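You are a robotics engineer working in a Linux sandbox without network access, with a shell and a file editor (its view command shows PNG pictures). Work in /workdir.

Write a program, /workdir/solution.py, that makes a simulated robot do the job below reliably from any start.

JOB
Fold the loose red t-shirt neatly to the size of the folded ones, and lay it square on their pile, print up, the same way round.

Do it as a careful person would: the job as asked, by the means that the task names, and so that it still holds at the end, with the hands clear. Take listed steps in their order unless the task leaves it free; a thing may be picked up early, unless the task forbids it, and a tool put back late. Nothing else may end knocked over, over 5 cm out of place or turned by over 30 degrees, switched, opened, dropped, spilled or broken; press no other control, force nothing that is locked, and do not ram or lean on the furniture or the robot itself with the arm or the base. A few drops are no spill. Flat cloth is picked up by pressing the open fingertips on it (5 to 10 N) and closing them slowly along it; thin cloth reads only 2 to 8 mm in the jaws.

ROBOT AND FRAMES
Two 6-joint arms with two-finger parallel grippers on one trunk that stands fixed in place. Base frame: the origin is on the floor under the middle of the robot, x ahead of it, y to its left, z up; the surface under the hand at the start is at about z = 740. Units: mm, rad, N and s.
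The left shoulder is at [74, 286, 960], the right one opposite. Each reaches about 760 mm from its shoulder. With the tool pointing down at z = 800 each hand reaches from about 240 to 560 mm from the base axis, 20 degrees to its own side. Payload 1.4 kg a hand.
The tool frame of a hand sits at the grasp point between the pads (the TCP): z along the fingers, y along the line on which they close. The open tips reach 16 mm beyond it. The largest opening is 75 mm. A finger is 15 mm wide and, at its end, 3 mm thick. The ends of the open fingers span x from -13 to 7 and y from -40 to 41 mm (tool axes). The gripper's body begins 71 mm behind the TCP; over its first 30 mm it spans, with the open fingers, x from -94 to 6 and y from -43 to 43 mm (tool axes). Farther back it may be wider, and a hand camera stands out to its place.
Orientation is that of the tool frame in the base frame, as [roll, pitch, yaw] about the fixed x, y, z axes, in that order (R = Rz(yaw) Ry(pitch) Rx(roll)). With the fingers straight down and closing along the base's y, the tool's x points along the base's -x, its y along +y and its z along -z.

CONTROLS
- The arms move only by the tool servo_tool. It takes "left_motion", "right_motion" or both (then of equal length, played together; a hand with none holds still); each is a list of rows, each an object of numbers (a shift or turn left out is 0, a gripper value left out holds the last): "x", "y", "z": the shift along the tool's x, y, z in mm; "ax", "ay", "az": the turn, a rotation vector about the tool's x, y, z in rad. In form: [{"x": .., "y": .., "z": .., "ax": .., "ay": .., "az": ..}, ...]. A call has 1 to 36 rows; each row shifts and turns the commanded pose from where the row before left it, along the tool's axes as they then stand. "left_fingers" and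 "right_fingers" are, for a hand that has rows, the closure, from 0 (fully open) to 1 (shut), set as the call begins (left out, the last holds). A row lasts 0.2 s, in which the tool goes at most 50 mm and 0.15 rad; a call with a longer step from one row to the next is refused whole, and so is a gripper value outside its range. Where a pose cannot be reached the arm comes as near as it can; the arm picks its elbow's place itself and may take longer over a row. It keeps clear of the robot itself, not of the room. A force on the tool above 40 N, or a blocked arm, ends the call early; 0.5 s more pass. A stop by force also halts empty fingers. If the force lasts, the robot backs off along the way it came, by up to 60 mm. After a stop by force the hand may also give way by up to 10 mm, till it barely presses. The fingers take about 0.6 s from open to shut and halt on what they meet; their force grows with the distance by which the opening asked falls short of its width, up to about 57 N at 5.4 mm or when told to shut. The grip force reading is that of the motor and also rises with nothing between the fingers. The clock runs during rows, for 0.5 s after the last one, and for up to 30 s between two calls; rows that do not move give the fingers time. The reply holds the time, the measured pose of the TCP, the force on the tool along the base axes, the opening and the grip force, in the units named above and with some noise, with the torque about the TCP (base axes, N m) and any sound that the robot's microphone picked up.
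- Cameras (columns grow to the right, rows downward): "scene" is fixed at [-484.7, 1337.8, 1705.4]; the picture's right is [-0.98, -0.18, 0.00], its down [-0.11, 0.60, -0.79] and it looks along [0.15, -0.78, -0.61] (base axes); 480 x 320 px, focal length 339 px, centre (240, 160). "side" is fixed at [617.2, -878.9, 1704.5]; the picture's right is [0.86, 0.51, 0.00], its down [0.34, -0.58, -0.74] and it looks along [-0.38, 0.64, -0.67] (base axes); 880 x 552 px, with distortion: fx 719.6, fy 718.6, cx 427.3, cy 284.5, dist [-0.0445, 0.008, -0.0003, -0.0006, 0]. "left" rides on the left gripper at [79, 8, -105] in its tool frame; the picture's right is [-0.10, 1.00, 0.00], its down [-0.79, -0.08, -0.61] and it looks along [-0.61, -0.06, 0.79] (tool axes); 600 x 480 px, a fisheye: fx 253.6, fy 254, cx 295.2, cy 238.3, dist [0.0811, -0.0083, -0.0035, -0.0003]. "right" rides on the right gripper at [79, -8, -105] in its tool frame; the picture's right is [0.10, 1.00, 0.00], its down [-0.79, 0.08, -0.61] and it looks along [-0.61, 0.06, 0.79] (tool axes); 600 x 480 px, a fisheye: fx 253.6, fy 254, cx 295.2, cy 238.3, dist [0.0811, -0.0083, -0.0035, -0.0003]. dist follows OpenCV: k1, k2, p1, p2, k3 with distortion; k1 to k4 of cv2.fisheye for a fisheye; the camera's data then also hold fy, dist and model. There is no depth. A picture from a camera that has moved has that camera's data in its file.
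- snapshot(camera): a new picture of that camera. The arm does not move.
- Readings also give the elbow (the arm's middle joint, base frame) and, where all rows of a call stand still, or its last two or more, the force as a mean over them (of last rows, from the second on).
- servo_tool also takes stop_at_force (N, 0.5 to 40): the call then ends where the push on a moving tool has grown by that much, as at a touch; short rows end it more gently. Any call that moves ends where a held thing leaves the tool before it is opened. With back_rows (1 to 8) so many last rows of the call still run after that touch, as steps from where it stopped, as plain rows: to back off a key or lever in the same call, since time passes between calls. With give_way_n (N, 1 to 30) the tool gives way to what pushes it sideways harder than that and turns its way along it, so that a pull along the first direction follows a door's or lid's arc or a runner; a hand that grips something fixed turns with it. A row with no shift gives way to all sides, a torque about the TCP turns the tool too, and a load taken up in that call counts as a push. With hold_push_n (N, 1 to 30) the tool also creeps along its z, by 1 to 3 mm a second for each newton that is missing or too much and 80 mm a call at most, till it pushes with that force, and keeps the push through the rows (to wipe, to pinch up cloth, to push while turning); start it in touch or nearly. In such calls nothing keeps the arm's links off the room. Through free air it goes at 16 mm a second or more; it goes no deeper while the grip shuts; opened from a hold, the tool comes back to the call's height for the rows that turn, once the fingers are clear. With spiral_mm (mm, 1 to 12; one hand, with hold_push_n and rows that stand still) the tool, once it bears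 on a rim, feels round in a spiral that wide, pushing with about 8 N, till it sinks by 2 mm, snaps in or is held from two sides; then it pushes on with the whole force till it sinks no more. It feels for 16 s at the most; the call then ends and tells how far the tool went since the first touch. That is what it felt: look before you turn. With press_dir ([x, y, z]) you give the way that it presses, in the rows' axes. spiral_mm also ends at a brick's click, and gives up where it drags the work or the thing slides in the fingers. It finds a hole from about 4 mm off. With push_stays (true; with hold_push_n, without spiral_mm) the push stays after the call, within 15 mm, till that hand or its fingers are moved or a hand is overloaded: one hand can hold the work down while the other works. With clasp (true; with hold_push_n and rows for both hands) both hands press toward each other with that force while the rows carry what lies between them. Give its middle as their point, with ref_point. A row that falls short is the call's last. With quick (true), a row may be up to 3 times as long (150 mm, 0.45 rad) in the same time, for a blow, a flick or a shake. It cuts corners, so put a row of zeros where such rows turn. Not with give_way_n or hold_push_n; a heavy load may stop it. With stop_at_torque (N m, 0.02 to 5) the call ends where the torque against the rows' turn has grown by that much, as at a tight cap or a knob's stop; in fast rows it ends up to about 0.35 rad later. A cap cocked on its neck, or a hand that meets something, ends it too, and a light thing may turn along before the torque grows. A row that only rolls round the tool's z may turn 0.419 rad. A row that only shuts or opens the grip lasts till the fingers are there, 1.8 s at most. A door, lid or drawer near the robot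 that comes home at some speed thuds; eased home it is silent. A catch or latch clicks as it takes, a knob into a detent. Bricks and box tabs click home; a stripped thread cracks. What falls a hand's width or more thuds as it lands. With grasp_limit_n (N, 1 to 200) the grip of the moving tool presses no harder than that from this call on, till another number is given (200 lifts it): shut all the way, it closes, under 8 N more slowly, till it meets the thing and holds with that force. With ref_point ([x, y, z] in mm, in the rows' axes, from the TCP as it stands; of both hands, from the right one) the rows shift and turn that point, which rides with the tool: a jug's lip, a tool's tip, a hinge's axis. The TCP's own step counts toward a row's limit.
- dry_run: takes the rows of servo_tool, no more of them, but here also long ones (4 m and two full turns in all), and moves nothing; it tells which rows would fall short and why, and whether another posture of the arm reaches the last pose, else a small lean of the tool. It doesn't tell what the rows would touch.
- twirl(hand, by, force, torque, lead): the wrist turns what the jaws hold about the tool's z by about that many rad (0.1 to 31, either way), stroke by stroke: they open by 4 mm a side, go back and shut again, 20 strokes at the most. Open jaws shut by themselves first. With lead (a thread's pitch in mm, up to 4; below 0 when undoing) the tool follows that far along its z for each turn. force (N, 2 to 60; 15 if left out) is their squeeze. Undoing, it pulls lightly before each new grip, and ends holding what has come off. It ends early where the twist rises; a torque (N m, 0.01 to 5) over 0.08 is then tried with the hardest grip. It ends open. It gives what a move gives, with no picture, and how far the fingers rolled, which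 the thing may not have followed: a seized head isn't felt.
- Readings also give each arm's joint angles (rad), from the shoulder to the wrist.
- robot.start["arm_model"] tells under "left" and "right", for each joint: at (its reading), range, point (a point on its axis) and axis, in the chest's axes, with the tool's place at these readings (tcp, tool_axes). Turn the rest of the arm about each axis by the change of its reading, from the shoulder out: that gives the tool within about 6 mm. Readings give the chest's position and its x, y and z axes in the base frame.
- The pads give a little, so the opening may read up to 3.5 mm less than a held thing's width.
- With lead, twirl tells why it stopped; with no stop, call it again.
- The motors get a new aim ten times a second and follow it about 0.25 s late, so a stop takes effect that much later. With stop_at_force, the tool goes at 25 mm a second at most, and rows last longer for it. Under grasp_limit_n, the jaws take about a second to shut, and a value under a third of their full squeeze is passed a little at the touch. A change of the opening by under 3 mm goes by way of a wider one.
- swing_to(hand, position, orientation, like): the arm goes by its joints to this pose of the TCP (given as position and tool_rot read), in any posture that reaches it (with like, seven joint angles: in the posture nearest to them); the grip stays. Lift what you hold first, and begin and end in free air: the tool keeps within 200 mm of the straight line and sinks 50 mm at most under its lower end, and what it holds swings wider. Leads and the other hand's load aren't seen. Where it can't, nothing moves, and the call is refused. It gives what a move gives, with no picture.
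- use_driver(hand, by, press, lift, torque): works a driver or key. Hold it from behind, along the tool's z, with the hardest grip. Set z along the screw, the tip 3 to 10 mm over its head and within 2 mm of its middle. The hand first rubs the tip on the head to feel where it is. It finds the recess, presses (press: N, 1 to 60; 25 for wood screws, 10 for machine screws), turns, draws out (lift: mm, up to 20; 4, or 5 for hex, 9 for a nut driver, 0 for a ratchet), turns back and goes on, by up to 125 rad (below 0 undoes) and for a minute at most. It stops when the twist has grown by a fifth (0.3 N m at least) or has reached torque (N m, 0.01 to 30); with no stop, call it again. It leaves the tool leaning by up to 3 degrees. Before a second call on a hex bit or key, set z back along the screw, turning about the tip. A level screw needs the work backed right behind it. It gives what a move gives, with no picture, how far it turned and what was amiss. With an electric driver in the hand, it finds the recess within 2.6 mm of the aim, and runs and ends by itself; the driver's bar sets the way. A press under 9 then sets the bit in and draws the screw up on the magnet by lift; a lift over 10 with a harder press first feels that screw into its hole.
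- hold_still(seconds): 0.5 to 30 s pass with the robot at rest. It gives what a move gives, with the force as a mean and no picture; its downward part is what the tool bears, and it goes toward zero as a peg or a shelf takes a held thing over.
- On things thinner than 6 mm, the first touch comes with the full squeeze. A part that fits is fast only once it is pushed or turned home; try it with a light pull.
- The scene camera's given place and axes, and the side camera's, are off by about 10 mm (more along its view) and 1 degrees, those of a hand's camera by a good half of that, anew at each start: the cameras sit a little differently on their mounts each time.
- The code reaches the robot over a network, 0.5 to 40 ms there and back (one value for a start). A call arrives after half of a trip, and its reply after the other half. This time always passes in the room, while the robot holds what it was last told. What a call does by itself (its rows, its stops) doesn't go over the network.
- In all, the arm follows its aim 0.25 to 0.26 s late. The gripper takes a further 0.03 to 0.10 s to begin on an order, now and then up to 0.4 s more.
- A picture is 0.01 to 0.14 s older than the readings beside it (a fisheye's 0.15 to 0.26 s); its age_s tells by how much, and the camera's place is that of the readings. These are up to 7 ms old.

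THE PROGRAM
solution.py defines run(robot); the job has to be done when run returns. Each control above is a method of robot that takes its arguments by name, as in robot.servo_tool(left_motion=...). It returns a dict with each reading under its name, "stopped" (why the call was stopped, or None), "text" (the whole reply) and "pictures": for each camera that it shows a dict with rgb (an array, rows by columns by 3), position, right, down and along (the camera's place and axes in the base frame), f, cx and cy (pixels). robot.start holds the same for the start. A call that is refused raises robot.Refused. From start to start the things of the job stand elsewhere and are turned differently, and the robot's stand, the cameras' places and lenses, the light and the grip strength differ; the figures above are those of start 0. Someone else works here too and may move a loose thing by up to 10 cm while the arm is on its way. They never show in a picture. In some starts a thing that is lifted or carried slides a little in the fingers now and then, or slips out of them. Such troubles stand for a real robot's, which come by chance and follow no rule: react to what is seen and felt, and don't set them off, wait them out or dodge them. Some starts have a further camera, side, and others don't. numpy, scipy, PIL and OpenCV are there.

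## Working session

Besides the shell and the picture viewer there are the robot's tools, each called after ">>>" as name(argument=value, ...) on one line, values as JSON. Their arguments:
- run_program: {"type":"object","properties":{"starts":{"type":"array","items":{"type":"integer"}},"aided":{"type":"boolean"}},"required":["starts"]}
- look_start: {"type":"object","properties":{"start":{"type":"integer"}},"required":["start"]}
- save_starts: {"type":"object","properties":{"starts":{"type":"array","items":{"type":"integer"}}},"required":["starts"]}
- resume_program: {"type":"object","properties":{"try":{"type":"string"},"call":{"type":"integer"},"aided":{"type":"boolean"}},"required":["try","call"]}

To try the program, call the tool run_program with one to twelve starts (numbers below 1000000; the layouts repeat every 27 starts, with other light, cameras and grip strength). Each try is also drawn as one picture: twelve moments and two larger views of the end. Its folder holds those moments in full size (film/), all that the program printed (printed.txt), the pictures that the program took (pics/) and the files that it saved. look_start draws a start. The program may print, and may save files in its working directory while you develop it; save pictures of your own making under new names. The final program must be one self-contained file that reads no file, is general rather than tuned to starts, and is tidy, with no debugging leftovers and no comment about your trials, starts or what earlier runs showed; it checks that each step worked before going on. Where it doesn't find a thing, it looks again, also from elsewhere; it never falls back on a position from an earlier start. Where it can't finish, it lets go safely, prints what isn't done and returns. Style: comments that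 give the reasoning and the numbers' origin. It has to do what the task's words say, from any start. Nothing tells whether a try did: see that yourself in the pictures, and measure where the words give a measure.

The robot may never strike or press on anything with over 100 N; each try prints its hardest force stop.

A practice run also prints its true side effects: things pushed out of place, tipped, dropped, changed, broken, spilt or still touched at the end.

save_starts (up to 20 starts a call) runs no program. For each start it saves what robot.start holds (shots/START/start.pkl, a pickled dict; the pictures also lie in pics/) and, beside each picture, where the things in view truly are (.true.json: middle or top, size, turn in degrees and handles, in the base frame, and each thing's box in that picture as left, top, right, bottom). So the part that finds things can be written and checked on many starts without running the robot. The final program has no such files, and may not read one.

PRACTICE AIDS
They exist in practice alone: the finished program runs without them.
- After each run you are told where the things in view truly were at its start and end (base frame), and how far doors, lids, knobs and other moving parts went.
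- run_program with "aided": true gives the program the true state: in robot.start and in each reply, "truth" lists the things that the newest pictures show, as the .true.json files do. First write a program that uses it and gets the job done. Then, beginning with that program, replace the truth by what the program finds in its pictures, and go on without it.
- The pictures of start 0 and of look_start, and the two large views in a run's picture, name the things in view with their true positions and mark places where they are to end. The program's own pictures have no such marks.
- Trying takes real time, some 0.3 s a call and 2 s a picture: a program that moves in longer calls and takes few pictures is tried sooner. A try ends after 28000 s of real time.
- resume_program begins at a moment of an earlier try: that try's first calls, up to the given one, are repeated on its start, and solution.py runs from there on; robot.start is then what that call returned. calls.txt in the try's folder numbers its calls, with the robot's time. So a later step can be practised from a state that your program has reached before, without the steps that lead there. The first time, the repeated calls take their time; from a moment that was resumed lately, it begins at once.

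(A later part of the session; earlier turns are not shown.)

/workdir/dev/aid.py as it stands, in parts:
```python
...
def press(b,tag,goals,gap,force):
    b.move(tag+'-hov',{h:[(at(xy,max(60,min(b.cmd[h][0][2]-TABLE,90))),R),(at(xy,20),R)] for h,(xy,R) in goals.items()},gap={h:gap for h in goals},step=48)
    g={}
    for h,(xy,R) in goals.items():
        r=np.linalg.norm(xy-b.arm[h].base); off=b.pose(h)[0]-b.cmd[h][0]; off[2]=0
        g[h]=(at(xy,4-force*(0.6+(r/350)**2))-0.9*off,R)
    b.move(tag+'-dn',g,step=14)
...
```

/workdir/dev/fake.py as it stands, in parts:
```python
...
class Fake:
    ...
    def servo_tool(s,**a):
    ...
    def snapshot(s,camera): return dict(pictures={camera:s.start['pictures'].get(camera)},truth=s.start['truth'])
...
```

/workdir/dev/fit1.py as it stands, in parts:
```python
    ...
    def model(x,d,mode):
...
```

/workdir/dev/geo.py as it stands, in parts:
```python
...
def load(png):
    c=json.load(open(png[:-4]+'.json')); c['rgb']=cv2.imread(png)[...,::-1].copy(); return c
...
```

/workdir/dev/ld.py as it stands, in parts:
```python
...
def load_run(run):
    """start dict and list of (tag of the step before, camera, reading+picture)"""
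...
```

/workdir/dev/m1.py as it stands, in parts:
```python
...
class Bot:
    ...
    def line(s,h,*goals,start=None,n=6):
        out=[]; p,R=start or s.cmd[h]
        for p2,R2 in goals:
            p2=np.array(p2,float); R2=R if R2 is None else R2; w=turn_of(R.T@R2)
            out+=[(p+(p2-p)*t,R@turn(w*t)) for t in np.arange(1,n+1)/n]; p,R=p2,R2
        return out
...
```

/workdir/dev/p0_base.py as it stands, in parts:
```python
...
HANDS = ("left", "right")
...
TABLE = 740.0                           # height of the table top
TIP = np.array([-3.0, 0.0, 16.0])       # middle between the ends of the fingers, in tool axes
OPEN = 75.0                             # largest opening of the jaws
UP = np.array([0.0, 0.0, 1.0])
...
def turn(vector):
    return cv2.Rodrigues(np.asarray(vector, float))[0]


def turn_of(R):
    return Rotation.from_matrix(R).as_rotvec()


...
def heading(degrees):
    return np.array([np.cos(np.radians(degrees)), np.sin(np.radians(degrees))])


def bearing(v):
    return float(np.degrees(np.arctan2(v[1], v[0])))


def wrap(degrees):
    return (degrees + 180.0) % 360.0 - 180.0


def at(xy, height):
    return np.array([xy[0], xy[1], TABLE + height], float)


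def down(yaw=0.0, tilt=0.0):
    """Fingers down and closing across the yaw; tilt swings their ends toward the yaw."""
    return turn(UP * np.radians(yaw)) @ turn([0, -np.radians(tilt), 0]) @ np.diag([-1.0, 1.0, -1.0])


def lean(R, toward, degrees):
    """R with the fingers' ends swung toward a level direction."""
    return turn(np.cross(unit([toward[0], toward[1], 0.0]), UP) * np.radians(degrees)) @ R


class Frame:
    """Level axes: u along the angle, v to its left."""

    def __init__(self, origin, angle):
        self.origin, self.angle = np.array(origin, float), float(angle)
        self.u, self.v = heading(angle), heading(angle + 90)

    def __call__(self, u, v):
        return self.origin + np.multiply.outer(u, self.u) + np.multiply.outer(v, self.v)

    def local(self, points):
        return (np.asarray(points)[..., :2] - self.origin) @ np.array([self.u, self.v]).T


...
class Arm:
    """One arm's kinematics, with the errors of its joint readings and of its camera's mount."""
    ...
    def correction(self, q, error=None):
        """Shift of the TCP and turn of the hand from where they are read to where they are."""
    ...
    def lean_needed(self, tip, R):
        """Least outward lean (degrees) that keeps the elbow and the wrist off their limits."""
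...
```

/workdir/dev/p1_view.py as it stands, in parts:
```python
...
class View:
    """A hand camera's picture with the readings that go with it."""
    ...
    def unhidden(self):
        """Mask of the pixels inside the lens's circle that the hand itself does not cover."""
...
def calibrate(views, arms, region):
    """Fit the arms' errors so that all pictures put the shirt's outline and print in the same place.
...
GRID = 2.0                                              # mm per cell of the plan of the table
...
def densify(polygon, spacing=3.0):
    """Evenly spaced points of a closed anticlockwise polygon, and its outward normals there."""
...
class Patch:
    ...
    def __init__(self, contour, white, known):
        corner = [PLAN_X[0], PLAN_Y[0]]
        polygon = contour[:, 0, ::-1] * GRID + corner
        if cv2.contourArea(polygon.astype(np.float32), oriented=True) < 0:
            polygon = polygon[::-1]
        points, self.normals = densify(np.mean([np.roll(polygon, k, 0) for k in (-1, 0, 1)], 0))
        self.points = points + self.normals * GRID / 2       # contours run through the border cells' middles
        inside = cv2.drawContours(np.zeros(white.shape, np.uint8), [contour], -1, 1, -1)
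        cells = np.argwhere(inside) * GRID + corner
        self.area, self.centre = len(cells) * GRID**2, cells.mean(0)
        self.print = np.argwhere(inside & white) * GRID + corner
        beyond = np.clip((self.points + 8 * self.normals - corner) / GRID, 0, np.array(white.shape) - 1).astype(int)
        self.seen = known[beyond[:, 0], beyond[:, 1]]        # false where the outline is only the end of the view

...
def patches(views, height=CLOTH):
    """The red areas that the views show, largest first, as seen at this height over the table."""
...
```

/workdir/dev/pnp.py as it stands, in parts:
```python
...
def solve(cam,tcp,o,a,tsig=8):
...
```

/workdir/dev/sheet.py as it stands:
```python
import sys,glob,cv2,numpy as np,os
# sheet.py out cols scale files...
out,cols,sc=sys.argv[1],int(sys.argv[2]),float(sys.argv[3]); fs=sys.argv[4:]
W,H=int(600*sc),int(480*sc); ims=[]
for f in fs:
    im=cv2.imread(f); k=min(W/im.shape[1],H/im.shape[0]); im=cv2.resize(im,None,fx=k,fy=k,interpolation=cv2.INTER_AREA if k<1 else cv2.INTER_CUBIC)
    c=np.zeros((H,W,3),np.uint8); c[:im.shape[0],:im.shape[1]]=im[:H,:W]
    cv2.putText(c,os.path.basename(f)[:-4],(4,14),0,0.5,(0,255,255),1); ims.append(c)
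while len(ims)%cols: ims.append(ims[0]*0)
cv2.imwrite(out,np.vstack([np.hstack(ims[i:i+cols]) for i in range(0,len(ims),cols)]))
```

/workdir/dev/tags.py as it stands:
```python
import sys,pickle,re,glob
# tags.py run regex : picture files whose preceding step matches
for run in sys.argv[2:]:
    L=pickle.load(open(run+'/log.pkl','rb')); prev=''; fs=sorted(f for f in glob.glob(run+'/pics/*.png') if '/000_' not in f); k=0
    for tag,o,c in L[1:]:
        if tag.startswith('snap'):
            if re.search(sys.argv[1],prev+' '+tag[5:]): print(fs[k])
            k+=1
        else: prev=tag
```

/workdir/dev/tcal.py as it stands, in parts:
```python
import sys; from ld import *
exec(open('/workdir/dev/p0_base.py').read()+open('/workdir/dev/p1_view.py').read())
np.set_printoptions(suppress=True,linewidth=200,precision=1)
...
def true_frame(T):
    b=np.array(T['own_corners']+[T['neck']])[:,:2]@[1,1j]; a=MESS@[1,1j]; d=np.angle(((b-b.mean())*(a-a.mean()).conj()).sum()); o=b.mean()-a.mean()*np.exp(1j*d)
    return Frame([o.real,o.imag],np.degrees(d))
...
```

```bash
cd /workdir; cat dev/osheet.py; for r in runs/009_start0 runs/009_start7 runs/009_start10; do python3 dev/tags.py '^s[0-4] right' $r; done > /tmp/f.txt; cat /tmp/f.txt; python3 dev/sheet.py view/a.png 5 0.62 $(cat /tmp/f.txt)
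```

```text
import sys,os; sys.path.insert(0,'/workdir/dev')
from geo import *
# osheet.py out cols mm_per_px files...
out,cols,s=sys.argv[1],int(sys.argv[2]),float(sys.argv[3]); ims=[]
y0,y1=int(os.environ.get('Y0',-450)),int(os.environ.get('Y1',400))
for f in sys.argv[4:]:
    im=grid(ortho(load(f),x0=120,x1=780,y0=y0,y1=y1,s=s,z=float(os.environ.get('Z',745))),x1=780,y1=y1,s=s)
    cv2.putText(im,'/'.join(f.split('/')[-3::2]),(40,30),0,0.5,(255,255,255),1); ims.append(im)
while len(ims)%cols: ims.append(ims[0]*0)
save(out,np.vstack([np.hstack(ims[i:i+cols]) for i in range(0,len(ims),cols)]))
runs/009_start0/pics/011_right.png
runs/009_start0/pics/028_right.png
runs/009_start0/pics/047_right.png
runs/009_start0/pics/062_right.png
runs/009_start0/pics/077_right.png
runs/009_start7/pics/008_right.png
runs/009_start7/pics/025_right.png
runs/009_start7/pics/046_right.png
runs/009_start7/pics/060_right.png
runs/009_start7/pics/077_right.png
runs/009_start10/pics/009_right.png
runs/009_start10/pics/024_right.png
runs/009_start10/pics/045_right.png
runs/009_start10/pics/059_right.png
runs/009_start10/pics/074_right.png
```

View /workdir/view/a.png

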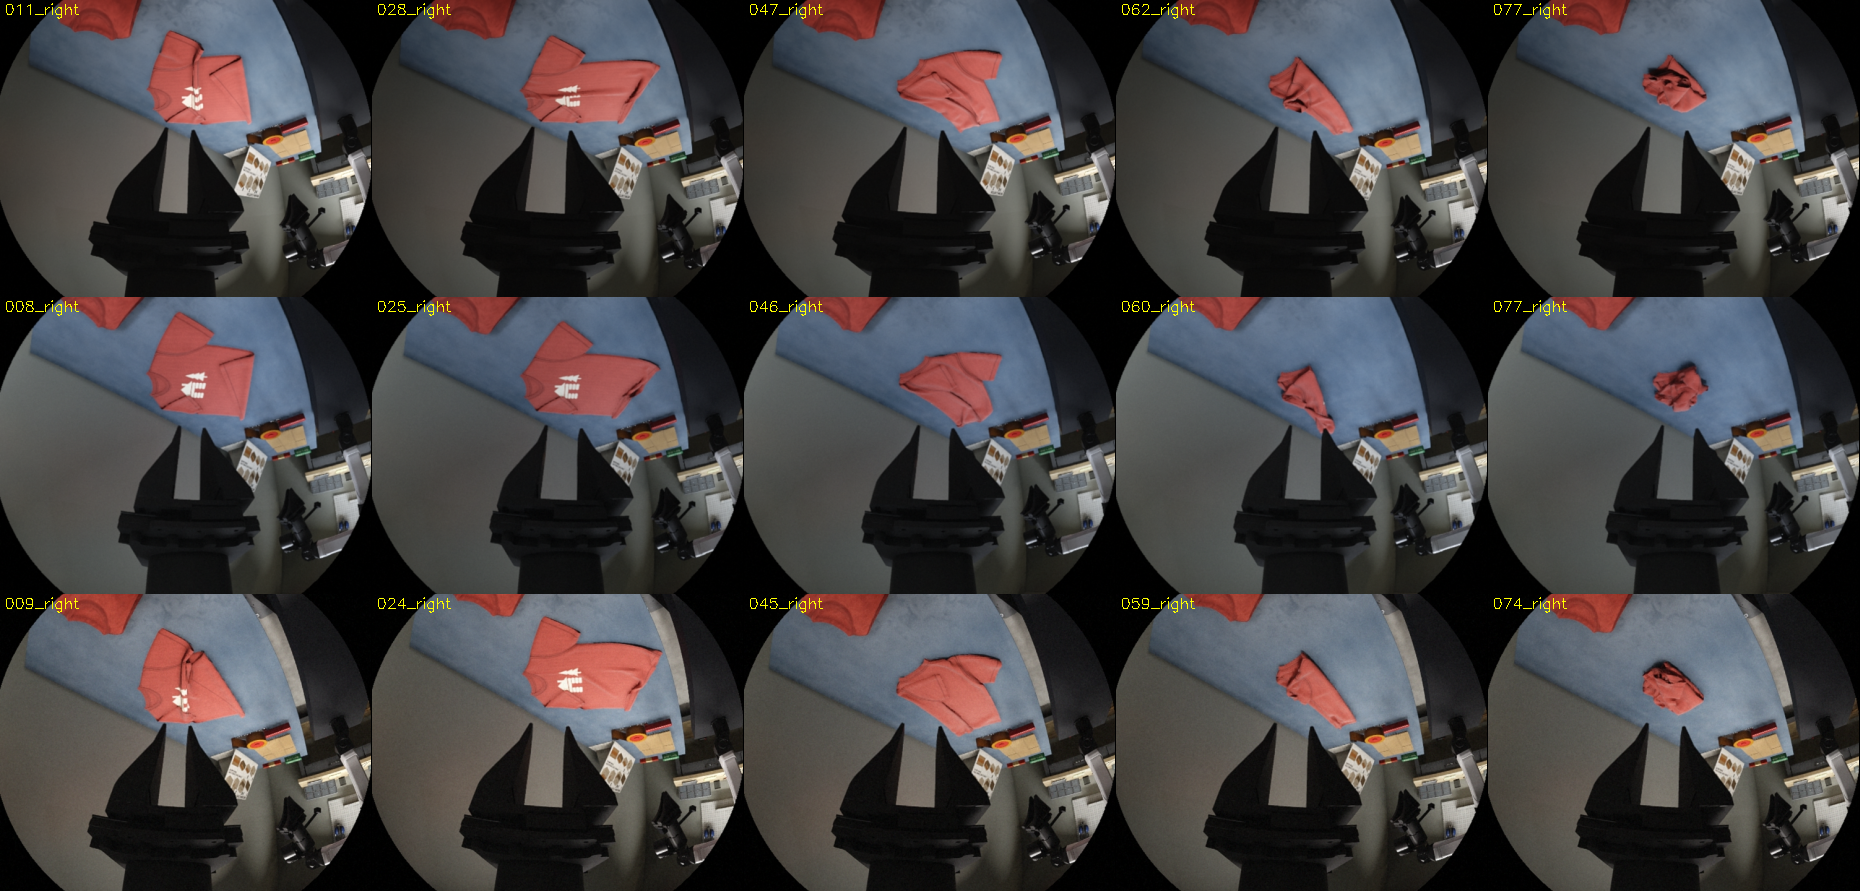

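```bash
cd /workdir; cat > dev/p2_motion.py <<'EOF'


# ---------------------------------------------------------------- moving the hands

class Trouble(Exception):
    """A step did not work."""


class Hands:
    """Moves of both arms. A pose is (point between the fingers' ends, tool axes), as they truly stand."""

    HOVER = 14.0        # height over the cloth's support from which a hand feels its way down
    TRAVEL = 75.0       # height of the fingertips on the way; the tape gun is 58 mm high
    SQUEEZE = 25        # N; holds the shirt's weight many times over

    def __init__(self, robot):
        self.robot, self.reading = robot, dict(robot.start)
        chest = np.array(robot.start["chest position"])
        self.arms = {hand: Arm(robot.start["arm_model"][hand], chest) for hand in HANDS}
        self.sent, self.aim = {}, {}        # the commanded pose as the robot reckons it, and in truth
        for hand in HANDS:
            self.adopt(hand, self.read(hand))

    def angles(self, hand):
        return np.array(self.reading[hand + "_joint angles"])[self.arms[hand].used]

    def read(self, hand):
        return np.array(self.reading[hand + "_position"], float), Rotation.from_euler("xyz", self.reading[hand + "_tool_rot"]).as_matrix()

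    def corrected(self, hand, pose):
        shift, rotation = self.arms[hand].correction(self.angles(hand))
        return pose[0] + shift + rotation @ pose[1] @ TIP, rotation @ pose[1]

    def tip(self, hand):
        return self.corrected(hand, self.read(hand))[0]

    def holds(self, hand):
        """Shut jaws read under 1 mm when empty."""
        return 1.0 < self.reading[hand + "_finger_gap"] < 20

    def adopt(self, hand, sent):
        self.sent[hand], self.aim[hand] = sent, self.corrected(hand, sent)

    def believe(self, hand, tip):
        """Take the command to stand at this point: pressing moves it by an amount that is not told."""
        self.adopt(hand, (self.sent[hand][0] + tip - self.aim[hand][0], self.sent[hand][1]))

    def servo(self, rows, gap, options):
        arguments = dict(options)
        for hand in rows:
            arguments[hand + "_motion"] = [dict(zip(("x", "y", "z", "ax", "ay", "az"), map(float, row))) for row in rows[hand]]
            opening = gap.get(hand) if isinstance(gap, dict) else gap
            if opening is not None:
                arguments[hand + "_fingers"] = float(1 - opening / OPEN)
        self.reading.update(self.robot.servo_tool(**arguments))
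        if self.reading["stopped"] or "out of reach" in self.reading["text"]:
            for hand in rows:
                self.adopt(hand, self.read(hand))
            raise Trouble("a move was cut short: %s" % (self.reading["stopped"] or "out of reach"))

    def stay(self, hands, rows=1, gap=None, **options):
        self.servo({hand: np.zeros((rows, 6)) for hand in hands}, gap, options)

    def commands(self, hand, path):
        """The poses to command for a path: leaned outward where reach asks for it, with the arm's errors undone."""
        arm, q, poses = self.arms[hand], self.angles(hand), [self.sent[hand]]
        index = np.arange(len(path))
        leans = (np.array([arm.lean_needed(tip, R) for tip, R in path]) - 4 * np.abs(index - index[:, None])).max(1)
        for (tip, R), degrees in zip(path, leans):
            R = lean(R, tip[:2] - arm.base, degrees)
            q = arm.angles(tip - R @ TIP, R, q)
            shift, rotation = arm.correction(q)
            poses.append((tip - R @ TIP - shift, rotation.T @ R))
        return poses

    def follow(self, paths, gap=None, step=46.0, **options):
        """Take the hands along their paths, in step with each other, at most step mm a row."""
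        count = max(len(path) for path in paths.values())
        paths = {hand: self.commands(hand, path + path[-1:] * (count - len(path))) for hand, path in paths.items()}
        cost = np.max([[max(np.linalg.norm(b[0] - a[0]) / step, np.linalg.norm(turn_of(a[1].T @ b[1])) / 0.14, 1e-3)
                        for a, b in zip(path, path[1:])] for path in paths.values()], 0)
        total = np.r_[0, np.cumsum(cost)]
        marks = np.interp(np.linspace(0, total[-1], int(np.ceil(total[-1])) + 1)[1:], total, np.arange(count + 1))
        for first in range(0, len(marks), 36):
            rows = {hand: [] for hand in paths}
            for hand, path in paths.items():
                for mark in marks[first:first + 36]:
                    i = min(int(mark), count - 1)
                    (p0, R0), (p1, R1) = self.sent[hand], blend(path[i], path[i + 1], mark - i)
                    rows[hand].append(np.r_[R0.T @ (p1 - p0), turn_of(R0.T @ R1)])
                    self.sent[hand] = p1, R1
            self.servo(rows, gap, options)
        for hand in paths:
            self.adopt(hand, self.sent[hand])

    def move(self, goals, **options):
        """Straight moves through a list of poses for each hand; axes left out stay as they are."""
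        paths = {}
        for hand, poses in goals.items():
            paths[hand], last = [], self.aim[hand]
            for tip, R in poses:
                pose = np.array(tip, float), last[1] if R is None else R
                paths[hand] += [blend(last, pose, t) for t in (0.25, 0.5, 0.75, 1.0)]
                last = pose
        self.follow(paths, **options)

    def travel(self, goals, gap=None, clear=0.0):
        """Go to poses by way of a height that clears everything on the table."""
        level = TABLE + clear + self.TRAVEL
        raised = lambda tip: np.r_[tip[:2], max(tip[2], level)]
        self.move({hand: [(raised(self.aim[hand][0]), None), (raised(tip), R), (tip, R)] for hand, (tip, R) in goals.items()}, gap=gap)

    def settle(self, goals, within=2.5):
        """Joint friction leaves a hand some millimetres off: command the rest."""
        for _ in range(3):
            misses = {hand: tip - self.tip(hand) for hand, tip in goals.items()}
            if max(np.abs(miss * [1, 1, 0.6]).max() for miss in misses.values()) < within:
                break
            self.follow({hand: [(self.aim[hand][0] + 0.85 * miss, self.aim[hand][1])] for hand, miss in misses.items()})

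    def upright(self, hand, xy, yaw, height=0.0):
        """The steepest tool that reaches a spot with both fingertips level, closing as nearly across yaw as may be."""
        arm = self.arms[hand]
        outward = bearing(xy - arm.base)
        off = (yaw - outward + 90) % 180 - 90
        for share in (1.0, 0.8, 0.6, 0.4, 0.2, 0.0):
            for tilt in range(0, 42 if share < 0.5 else 26, 2):
                R = down(outward + off * share, tilt)
                if not any(arm.lean_needed(at(xy, height + z), R) for z in (-15, 30)):
                    return R
        raise Trouble("the %s hand does not reach %s" % (hand, np.round(xy)))

    def touch(self, spots, gap, force, height=0.0):
        """Set the fingertips down on spots (hand: point, axes) and press."""
        self.travel({hand: (at(xy, height + self.HOVER + 3), R) for hand, (xy, R) in spots.items()}, gap, height)
        self.settle({hand: at(xy, height + self.HOVER) for hand, (xy, R) in spots.items()})
        self.stay(spots, 8, hold_push_n=force)

    def lift_off(self, hands, by):
        """End a press and rise; the command then lies about 10 mm under the cloth."""
        for hand in hands:
            self.believe(hand, np.r_[self.aim[hand][0][:2], self.tip(hand)[2] - 10])
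        self.move({hand: [(self.aim[hand][0] + UP * (by + 10), None)] for hand in hands}, step=25)
        for hand in hands:
            self.believe(hand, self.tip(hand) + UP * 3)

    def pinch(self, spots, gap, force=5, height=0.0):
        """Pinch up the cloth at spots. Returns the hands that hold nothing."""
        self.touch(spots, gap, force, height)
        self.stay(spots, gap=0, hold_push_n=force, grasp_limit_n=self.SQUEEZE)
        self.lift_off(spots, 12)
        return [hand for hand in spots if not self.holds(hand)]

    def wipe(self, track, force, stops=(0.2, 0.55, 1.0), step=20.0):
        """Slide pressing hands along track(t), t from 0 to 1, making up at each stop what they lag."""
        lead = {hand: self.aim[hand][0][:2] - xy for hand, (xy, R) in track(0.0).items()}
        lag = {hand: xy - self.tip(hand)[:2] for hand, (xy, R) in track(0.0).items()}
        for t0, t1 in zip((0.0,) + stops, stops):
            paths = {hand: [] for hand in lead}
            for share in np.linspace(0, 1, 6)[1:]:
                for hand, (xy, R) in track(t0 + (t1 - t0) * share).items():
                    paths[hand].append((np.r_[xy + lead[hand] + lag[hand] * min(1, 2 * share), self.aim[hand][0][2]], R))
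            self.follow(paths, step=step, hold_push_n=force)
            for hand, (xy, R) in track(t1).items():
                lead[hand], lag[hand] = lead[hand] + lag[hand], xy - self.tip(hand)[:2]

    def look(self, hands=HANDS):
        time.sleep(0.4)     # a picture is up to 0.26 s old, and the arm has to be at rest in it
        views = []
        for hand in hands:
            self.reading.update(self.robot.snapshot(camera=hand))
            views.append(View(hand, self.arms[hand], self.reading["pictures"][hand], self.reading))
        return views
EOF
python3 - <<'EOF'
import re
s=open('/workdir/dev/p0_base.py').read()
s=s.replace('''class Frame:''','''def blend(a, b, t):
    """The pose a share t of the way from a to b."""
    return a[0] + (b[0] - a[0]) * t, a[1] @ turn(turn_of(a[1].T @ b[1]) * t)


class Frame:''')
open('/workdir/dev/p0_base.py','w').write(s)
EOF
python3 - <<'EOF'
import pickle
L=pickle.load(open('/workdir/runs/009_start0/log.pkl','rb'))
print(L[2][1].keys()); print(L[2][1]['text'][:900])
for t,o,c in L:
    if t.startswith('snap'): print(o.keys()); break
for r in (0,7,10):
  for t,o,c in pickle.load(open(f'/workdir/runs/009_start{r}/log.pkl','rb')):
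    if o.get('stopped') or 'reach' in o.get('text','')[:3000] and t: print(t,o.get('stopped'),[l for l in o['text'].split('\n') if 'reach' in l or 'short' in l])
EOF
head -30 runs/009_start0/calls.txt | cut -c1-200; cat dev/tpat.py
```

```text
dict_keys(['stopped', 'text', 'clock', 'left_position', 'left_tool_rot', 'left_force', 'left_wrist_torque', 'left_finger_gap', 'left_finger_force', 'left_joint angles', 'left_elbow', 'right_position', 'right_tool_rot', 'right_force', 'right_wrist_torque', 'right_finger_gap', 'right_finger_force', 'right_joint angles', 'right_elbow', "left joints allow a turn about the tool's z of", "right joints allow a turn about the tool's z of", 'chest position', 'chest axes', 'truth'])
clock: 3.0
left_position: [398.9, 106.3, 770.2]
left_tool_rot: [-3.134, 0.009, 3.058]
left_force: [1.1, -0.8, 0.1]
left_wrist_torque: [0.0, -0.02, 0.01]
left_finger_gap: 20.2
left_finger_force: 0.0
left_joint angles: [0.475, 0.815, 0.0, 1.538, 0.778, 1.567, 0.391]
left_elbow: [249.0, 203.0, 1141.1]
right_position: [523.6, -169.9, 773.9]
right_tool_rot: [-3.138, 0.009, -2.532]
right_force: [0.3, -0.9, 0.1]
right_wrist_torque: [0.04, 0.04, 0.0]
right_finger_gap: 20.2
right_finger_force: 0.0
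right_joint angles: [0.302, 1.248, 0.0, 0.681, 1.204, 1.571, -0.307]
right_elbow: [318.0, -219.9, 1044.1]
left joints allow a turn about the tool's z of: [2.443, -1.571]
right joints allow a turn about the tool's z of: [2.443, -1.745]
chest position: [-0.1, -0.0, 960.1]
chest axes: [[1.0, 0.0, 0.0], [0.0, 1.0, 0.0], [0.0, 0.0, 1.0]]
dict_keys(['stopped', 'text', 'taken', 'truth'])
carry None ['right hand out of reach, approached as far as the arm can: row 25 (row 25: joint 6 at its end (1 is at the shoulder); short by 12.0 mm and 0.105 rad)']
put None ['right hand out of reach, approached as far as the arm can: row 2 (row 2: joint 4, 6 at its end (1 is at the shoulder); short by 5.0 mm and 0.14 rad)']
put-open None ['right hand out of reach, approached as far as the arm can: row 1 (row 1: joint 4, 6 at its end (1 is at the shoulder); short by 3.0 mm and 0.122 rad)']
up None ['right hand out of reach, approached as far as the arm can: row 1 (row 1: joint 4, 6 at its end (1 is at the shoulder); short by 2.0 mm and 0.14 rad)']
put None ['right hand out of reach, approached as far as the arm can: row 11 (row 11: joint 6 at its end (1 is at the shoulder); short by 7.0 mm and 0.07 rad)']
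put-open None ['right hand out of reach, approached as far as the arm can: row 1 (row 1: joint 4, 6 at its end (1 is at the shoulder); short by 3.0 mm and 0.105 rad)']
up None ['right hand out of reach, approached as far as the arm can: row 1 (row 1: joint 4, 6 at its end (1 is at the shoulder); short by 2.0 mm and 0.14 rad)']
1 2.2 s servo_tool
2 3.0 s servo_tool
3 3.7 s servo_tool
4 4.4 s servo_tool
5 6.5 s servo_tool
6 9.3 s servo_tool
7 10.2 s servo_tool
8 12.9 s servo_tool
9 12.9 s snapshot
10 16.0 s servo_tool
11 16.7 s servo_tool
12 17.4 s servo_tool
13 18.1 s servo_tool
14 20.2 s servo_tool
15 22.3 s servo_tool
16 24.5 s servo_tool
17 24.5 s snapshot
18 24.5 s snapshot
19 26.4 s servo_tool
20 26.4 s snapshot
21 27.3 s servo_tool
22 29.9 s servo_tool
23 29.9 s snapshot
24 33.2 s servo_tool
25 33.9 s servo_tool
26 34.6 s servo_tool
27 36.7 s servo_tool
28 36.7 s snapshot
29 36.7 s snapshot
30 39.9 s servo_tool
from tcal import *
def reg(W): return lambda p,d:(lambda q:(q[:,0]<15+d)&(q[:,0]>-420-d)&(q[:,1]<170+d)&(q[:,1]>-262-d))(W.local(p))
im=np.zeros((1040,1200,3),np.uint8); im[::20]=35; im[:,::20]=35; im[::100]=80; im[:,::100]=80
for run,c in zip(sys.argv[1:],[(255,255,255),(0,0,255),(0,255,0),(255,100,0),(0,255,255),(255,0,255)]):
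    st,arms,views=setup(run); T=[t for t in st['truth'] if t['name']=='red t-shirt'][0]; W=true_frame(T)
    calibrate(views,arms,reg(W)); t=time.time()
    P=patches([v for v in views if v.position[2]>1100]); print(run[-8:],round(time.time()-t,2),[(p.area,p.centre,len(p.print)) for p in P])
    q=W.local(P[0].points); pr=W.local(P[0].print); print('   print',pr.mean(0),pr.min(0),pr.max(0))
    if c[0]==255 and c[1]==255: ref=pr.mean(0)
    q-=pr.mean(0)-ref
    print('   ',[ (q[np.argmax(q@unit(d))]).round().tolist() for d in([1,.5],[1,-.5],[0,-1],[-1,-1.6],[-1,1])])
    for sg in(1,-1):
        u=((300-sg*q[:,1])*2).astype(int); w=((50-q[:,0])*2).astype(int); k=(u>=0)&(w>=0)&(u<1200)&(w<1040); im[w[k],u[k]]=c if sg>0 else np.array(c)*.5
cv2.imwrite('../view/a.png',cv2.dilate(im,np.ones((2,2)))[:1000])
```

```bash
cd /workdir; cat > dev/p3_shapes.py <<'EOF'


# ---------------------------------------------------------------- shapes

# Half the outline of the flat shirt in mm, measured in pictures of it: u runs from the hem to
# the neck, where it is 0. Neck, collar tip, shoulder, cuff's top and bottom, armpit, hem corner.
HALF = np.array([(1, 0), (4, 30), (15, 54), (2, 72), (-11, 100), (-30, 150), (-52, 200), (-88, 265),
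                 (-181, 210), (-171, 175), (-420, 175)], float)
CUFF, ARMPIT, HEM = HALF[7], HALF[9], HALF[10]
PATTERN, PATTERN_NORMALS = densify(np.vstack([HALF, HALF[:0:-1] * [1, -1]]))


def align(points, normals, model, model_normals, frame, gates):
    """Move a frame till a model outline, given in it, lies on observed outline points.

    Returns the frame and how many millimetres of the model's outline are matched."""
    for gate in gates:
        tree = cKDTree(np.c_[frame.local(points), 1.2 * gate * normals @ np.array([frame.u, frame.v]).T])
        distance, nearest = tree.query(np.c_[model, 1.2 * gate * model_normals], distance_upper_bound=gate)
        i = np.nonzero(np.isfinite(distance))[0]
        if len(i) < 12:
            return frame, 0.0
        p, n = model[i], model_normals[i]
        middle = p.mean(0)
        miss = ((frame.local(points[nearest[i]]) - p) * n).sum(1)
        J = np.c_[n, (p - middle)[:, 0] * n[:, 1] - (p - middle)[:, 1] * n[:, 0]]
        weight = 1 / (1 + (4 * miss / gate)**2)
        du, dv, angle = np.linalg.solve(J.T * weight @ J + np.diag([0.3, 0.3, 1000]), J.T @ (weight * miss))
        frame = Frame(Frame(frame(*(middle + [du, dv])), frame.angle + np.degrees(angle))(*-middle), frame.angle + np.degrees(angle))
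    return frame, 3.0 * np.sum(np.abs(miss) < 5)


def fit_shirt(patch, frame, part=lambda u, v: u < np.inf, gates=(60, 45, 35, 25, 18, 12, 10, 10)):
    """The frame of the pattern, or of a part of it, that lies best on a patch's outline."""
    use = part(*PATTERN.T)
    return align(patch.points[patch.seen], patch.normals[patch.seen], PATTERN[use], PATTERN_NORMALS[use], frame, gates)


def find_shirt(patch):
    """The pattern's frame, whichever way the shirt lies: folded-over parts simply find no match."""
    guesses = (Frame(patch.centre - heading(angle) * HEM[0] * 0.45, angle) for angle in range(0, 360, 20))
    return max((fit_shirt(patch, guess) for guess in guesses), key=lambda fit: fit[1])


def straight_edge(patch, frame, side, span):
    """The straight stretch of outline that faces side (u, v), within a span across that way.

    Returns a frame on the line, its u pointing outward."""
    out = Frame(frame.origin, frame.angle + bearing(side))
    points, across = out.local(patch.points), frame.local(patch.points) @ np.abs(side[::-1])
    points = points[patch.seen & (patch.normals @ out.u > 0.75) & (across > span[0]) & (across < span[1])]
    if len(points) < 10:
        raise Trouble("an edge of the shirt is not to be seen")
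    weight = 1.0 * (points[:, 0] > np.percentile(points[:, 0], 80) - 60)
    for _ in range(8):
        slope, offset = np.polyfit(points[:, 1], points[:, 0], 1, w=weight)
        weight = 1 / np.hypot(1, (points[:, 0] - offset - slope * points[:, 1]) / 2)
    middle = np.median(points[:, 1])
    return Frame(out(offset + slope * middle, middle), out.angle - np.degrees(np.arctan(slope)))


def mirrored(point, line):
    """A point's image in the line through a frame's origin across its u."""
    return point - 2 * line.local(point)[0] * line.u


def rectangle(patch, toward):
    """Centre frame, length and width of the box round a patch, its u the side nearest to a bearing."""
    def spans(angle):
        return np.percentile(Frame((0, 0), angle).local(patch.points), (4, 96), axis=0)
    angle = min(toward + np.arange(-45, 45, 0.5), key=lambda a: np.prod(np.diff(spans(a), axis=0)))
    low, high = spans(angle)
    return Frame(Frame((0, 0), angle)(*(low + high) / 2), angle), *(high - low)


def between(a, b, t, pivot):
    """The frame a share t of the way from a to b, with its point pivot going straight."""
    angle = a.angle + wrap(b.angle - a.angle) * t
    return Frame(Frame(a(*pivot) + (b(*pivot) - a(*pivot)) * t, angle)(*-np.array(pivot)), angle)
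EOF
python3 - <<'EOF'
s=open('/workdir/dev/p1_view.py').read()
s=s.replace('''        self.print = np.argwhere(inside & white) * GRID + corner
''','''        # White specks along the outline are glare on its edge, not print.
        self.print = np.argwhere(cv2.erode(inside, np.ones((7, 7), np.uint8)) & white) * GRID + corner
''')
open('/workdir/dev/p1_view.py','w').write(s)
EOF
cat > dev/tfit.py <<'EOF'
import sys; from ld import *
exec(''.join(open('/workdir/dev/%s.py'%f).read() for f in('p0_base','p1_view','p2_motion','p3_shapes')))
from tcal import true_frame
np.set_printoptions(suppress=True,linewidth=200,precision=1)
for run in sys.argv[1:]:
    st,V=load_run(run); arms={h:Arm(st['arm_model'][h],np.array(st['chest position'])) for h in HANDS}
    views=[View(h,arms[h],st['pictures'][h],st) for h in HANDS]+[View(c,arms[c],r['pictures'][c],r) for _,c,r in V if c in HANDS]
    T=[t for t in st['truth'] if t['name']=='red t-shirt'][0]; W=true_frame(T)
    P=patches(views[2:4]); print(run[-8:],[(p.area,p.centre,len(p.print)) for p in P])
    hull=cv2.convexHull(P[0].points.astype(np.float32))[:,0]
    from scipy.spatial import ConvexHull
    eq=ConvexHull(P[0].points).equations
    t=time.time(); m=calibrate(views,arms,lambda p,d:(p@eq[:,:2].T+eq[:,2]).max(1)<d+20); print('  misfit',np.array(m),round(time.time()-t,1))
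    for v in views[-2:]: v.free=v.unhidden()
    P=patches(views[-2:]); print('  ',[(p.area,p.centre,len(p.print)) for p in P]); t=time.time()
    F,sc=find_shirt(P[0]); print('   fit',W.local(F.origin),round(wrap(F.angle-W.angle),1),sc,round(time.time()-t,2),'print',F.local(P[0].print).mean(0),F.local(P[0].print).min(0),F.local(P[0].print).max(0))
    c=straight_edge(P[0],F,np.array([-1.,0]),(-150,120)); print('   tip',F.local(mirrored(F(-420,-175),c)),F.local(T['own_corners'][1][:2]),round(wrap(c.angle-F.angle),1))
EOF
cd dev; python3 tfit.py ../runs/010_start*
```

```text
0_start0 [(113912.0, array([430.7, -39.9]), 2784), (29540.0, array([352.9, 422.3]), 27), (27140.0, array([ 413.7, -456.1]), 0)]
  misfit [1.  0.8 0.8 0.7 0.7 0.7 0.6 1.  0.8 0.7 0.8 0.8 0.6 0.6 0.7 0.6 0.8 0.7 0.8 0.7] 2.8
   [(122324.0, array([429. , -33.3]), 1752), (31212.0, array([359.5, 422.4]), 41), (28012.0, array([ 417.2, -437.3]), 0)]
   fit [1.8 0.5] 0.8 651.0 0.05 print [-151.3   -2. ] [-192.7  -69.4] [-102.4   56.7]
   tip [-216.2 -114.1] [-219.6 -106.2] -163.4
_start10 [(91952.0, array([513.4, -14.9]), 3311), (32852.0, array([ 402.4, -424.1]), 0), (19348.0, array([761.1,  -9.5]), 0), (11188.0, array([387.1, 472.3]), 0)]
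  misfit [0.8 0.7 0.6 0.8 0.6 0.7 0.6 0.7 0.6 1.7 0.6 0.6 0.6 0.6 0.6 0.6 0.5 0.9 0.7 0.7] 2.8
   [(122372.0, array([517.3, -53.3]), 1682), (32612.0, array([410.9, 424.1]), 0), (29388.0, array([ 402.1, -445.6]), 0)]
   fit [-3.9  0.7] 0.8 618.0 0.05 print [-149.9    0.4] [-190.4  -66.2] [-101.    58.4]
   tip [-210.9 -113.6] [-215.  -106.4] -163.6
_start12 [(112056.0, array([446.8, -58.2]), 2708), (20556.0, array([ 296.7, -462.3]), 0), (12780.0, array([360.2, 467.9]), 0)]
  misfit [0.7 0.5 0.7 0.6 0.6 0.6 1.6 0.7 0.5 0.6 0.9 0.7 0.6 0.5 0.7 0.7 0.6 0.8 0.6 0.6] 2.9
   [(122020.0, array([436.5, -61.2]), 1637), (36400.0, array([365.7, 380.1]), 0), (22372.0, array([ 309.4, -457.7]), 0)]
   fit [-4.3 -4. ] 0.7 600.0 0.05 print [-150.6    0.4] [-191.4  -65.7] [-102.6   58.7]
   tip [-211.4 -114.6] [-214.1 -102.3] -163.9
_start14 [(102160.0, array([457.6,  49.9]), 2504), (28216.0, array([366.2, 430.7]), 70), (23400.0, array([ 363.3, -367.1]), 231), (4716.0, array([ 507.4, -471. ]), 0)]
  misfit [0.9 0.6 0.8 0.7 0.8 0.6 1.2 1.1 0.9 0.7 0.9 0.8 0.6 0.6 0.8 0.6 0.9 0.6 0.7 0.7] 3.0
   [(122624.0, array([458.9,  34. ]), 1714), (33200.0, array([ 413.8, -393.6]), 291), (26484.0, array([351.5, 460.2]), 0)]
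   fit [ 0.5 -3.2] 0.7 642.0 0.05 print [-150.9   -0.6] [-192.7  -67.9] [-102.8   57.8]
   tip [-214.7 -114. ] [-219.  -102.7] -163.5
_start23 [(103232.0, array([ 572.7, -107.3]), 2357), (23392.0, array([445.7, 357.3]), 593), (18464.0, array([ 397. , -450.4]), 0)]
  misfit [0.6 0.5 0.5 0.6 0.4 0.5 1.4 1.  0.5 0.5 0.6 0.5 0.6 0.6 0.6 0.5 0.7 0.4 0.5 0.6] 2.8
   [(118616.0, array([ 582.4, -108.9]), 1609), (15756.0, array([511.1, 339.6]), 564), (10544.0, array([ 420.9, -476.1]), 0), (7692.0, array([358.6, 373.4]), 0)]
   fit [-8.3 -0. ] 1.6 582.0 0.05 print [-147.     0.3] [-187.4  -66.3] [-99.1  57.1]
   tip [-202.  -113.3] [-211.4 -103. ] -164.2
0_start4 [(112048.0, array([466.5, 115.6]), 2818), (45160.0, array([ 377.7, -330.9]), 2714)]
  misfit [0.6 0.5 0.6 0.7 0.5 0.4 0.9 0.8 0.4 0.5 0.7 0.6 0.5 0.5 0.6 0.6 0.6 0.6 0.6 0.6] 2.9
   [(122988.0, array([469.8, 112.3]), 1863), (56576.0, array([ 391.2, -345.7]), 2834)]
   fit [ 0.1 -5.3] 0.2 723.0 0.05 print [-152.7   -1.3] [-194.9  -69.6] [-103.2   58.2]
   tip [-214.  -112.4] [-217.5 -102.8] -163.1
```

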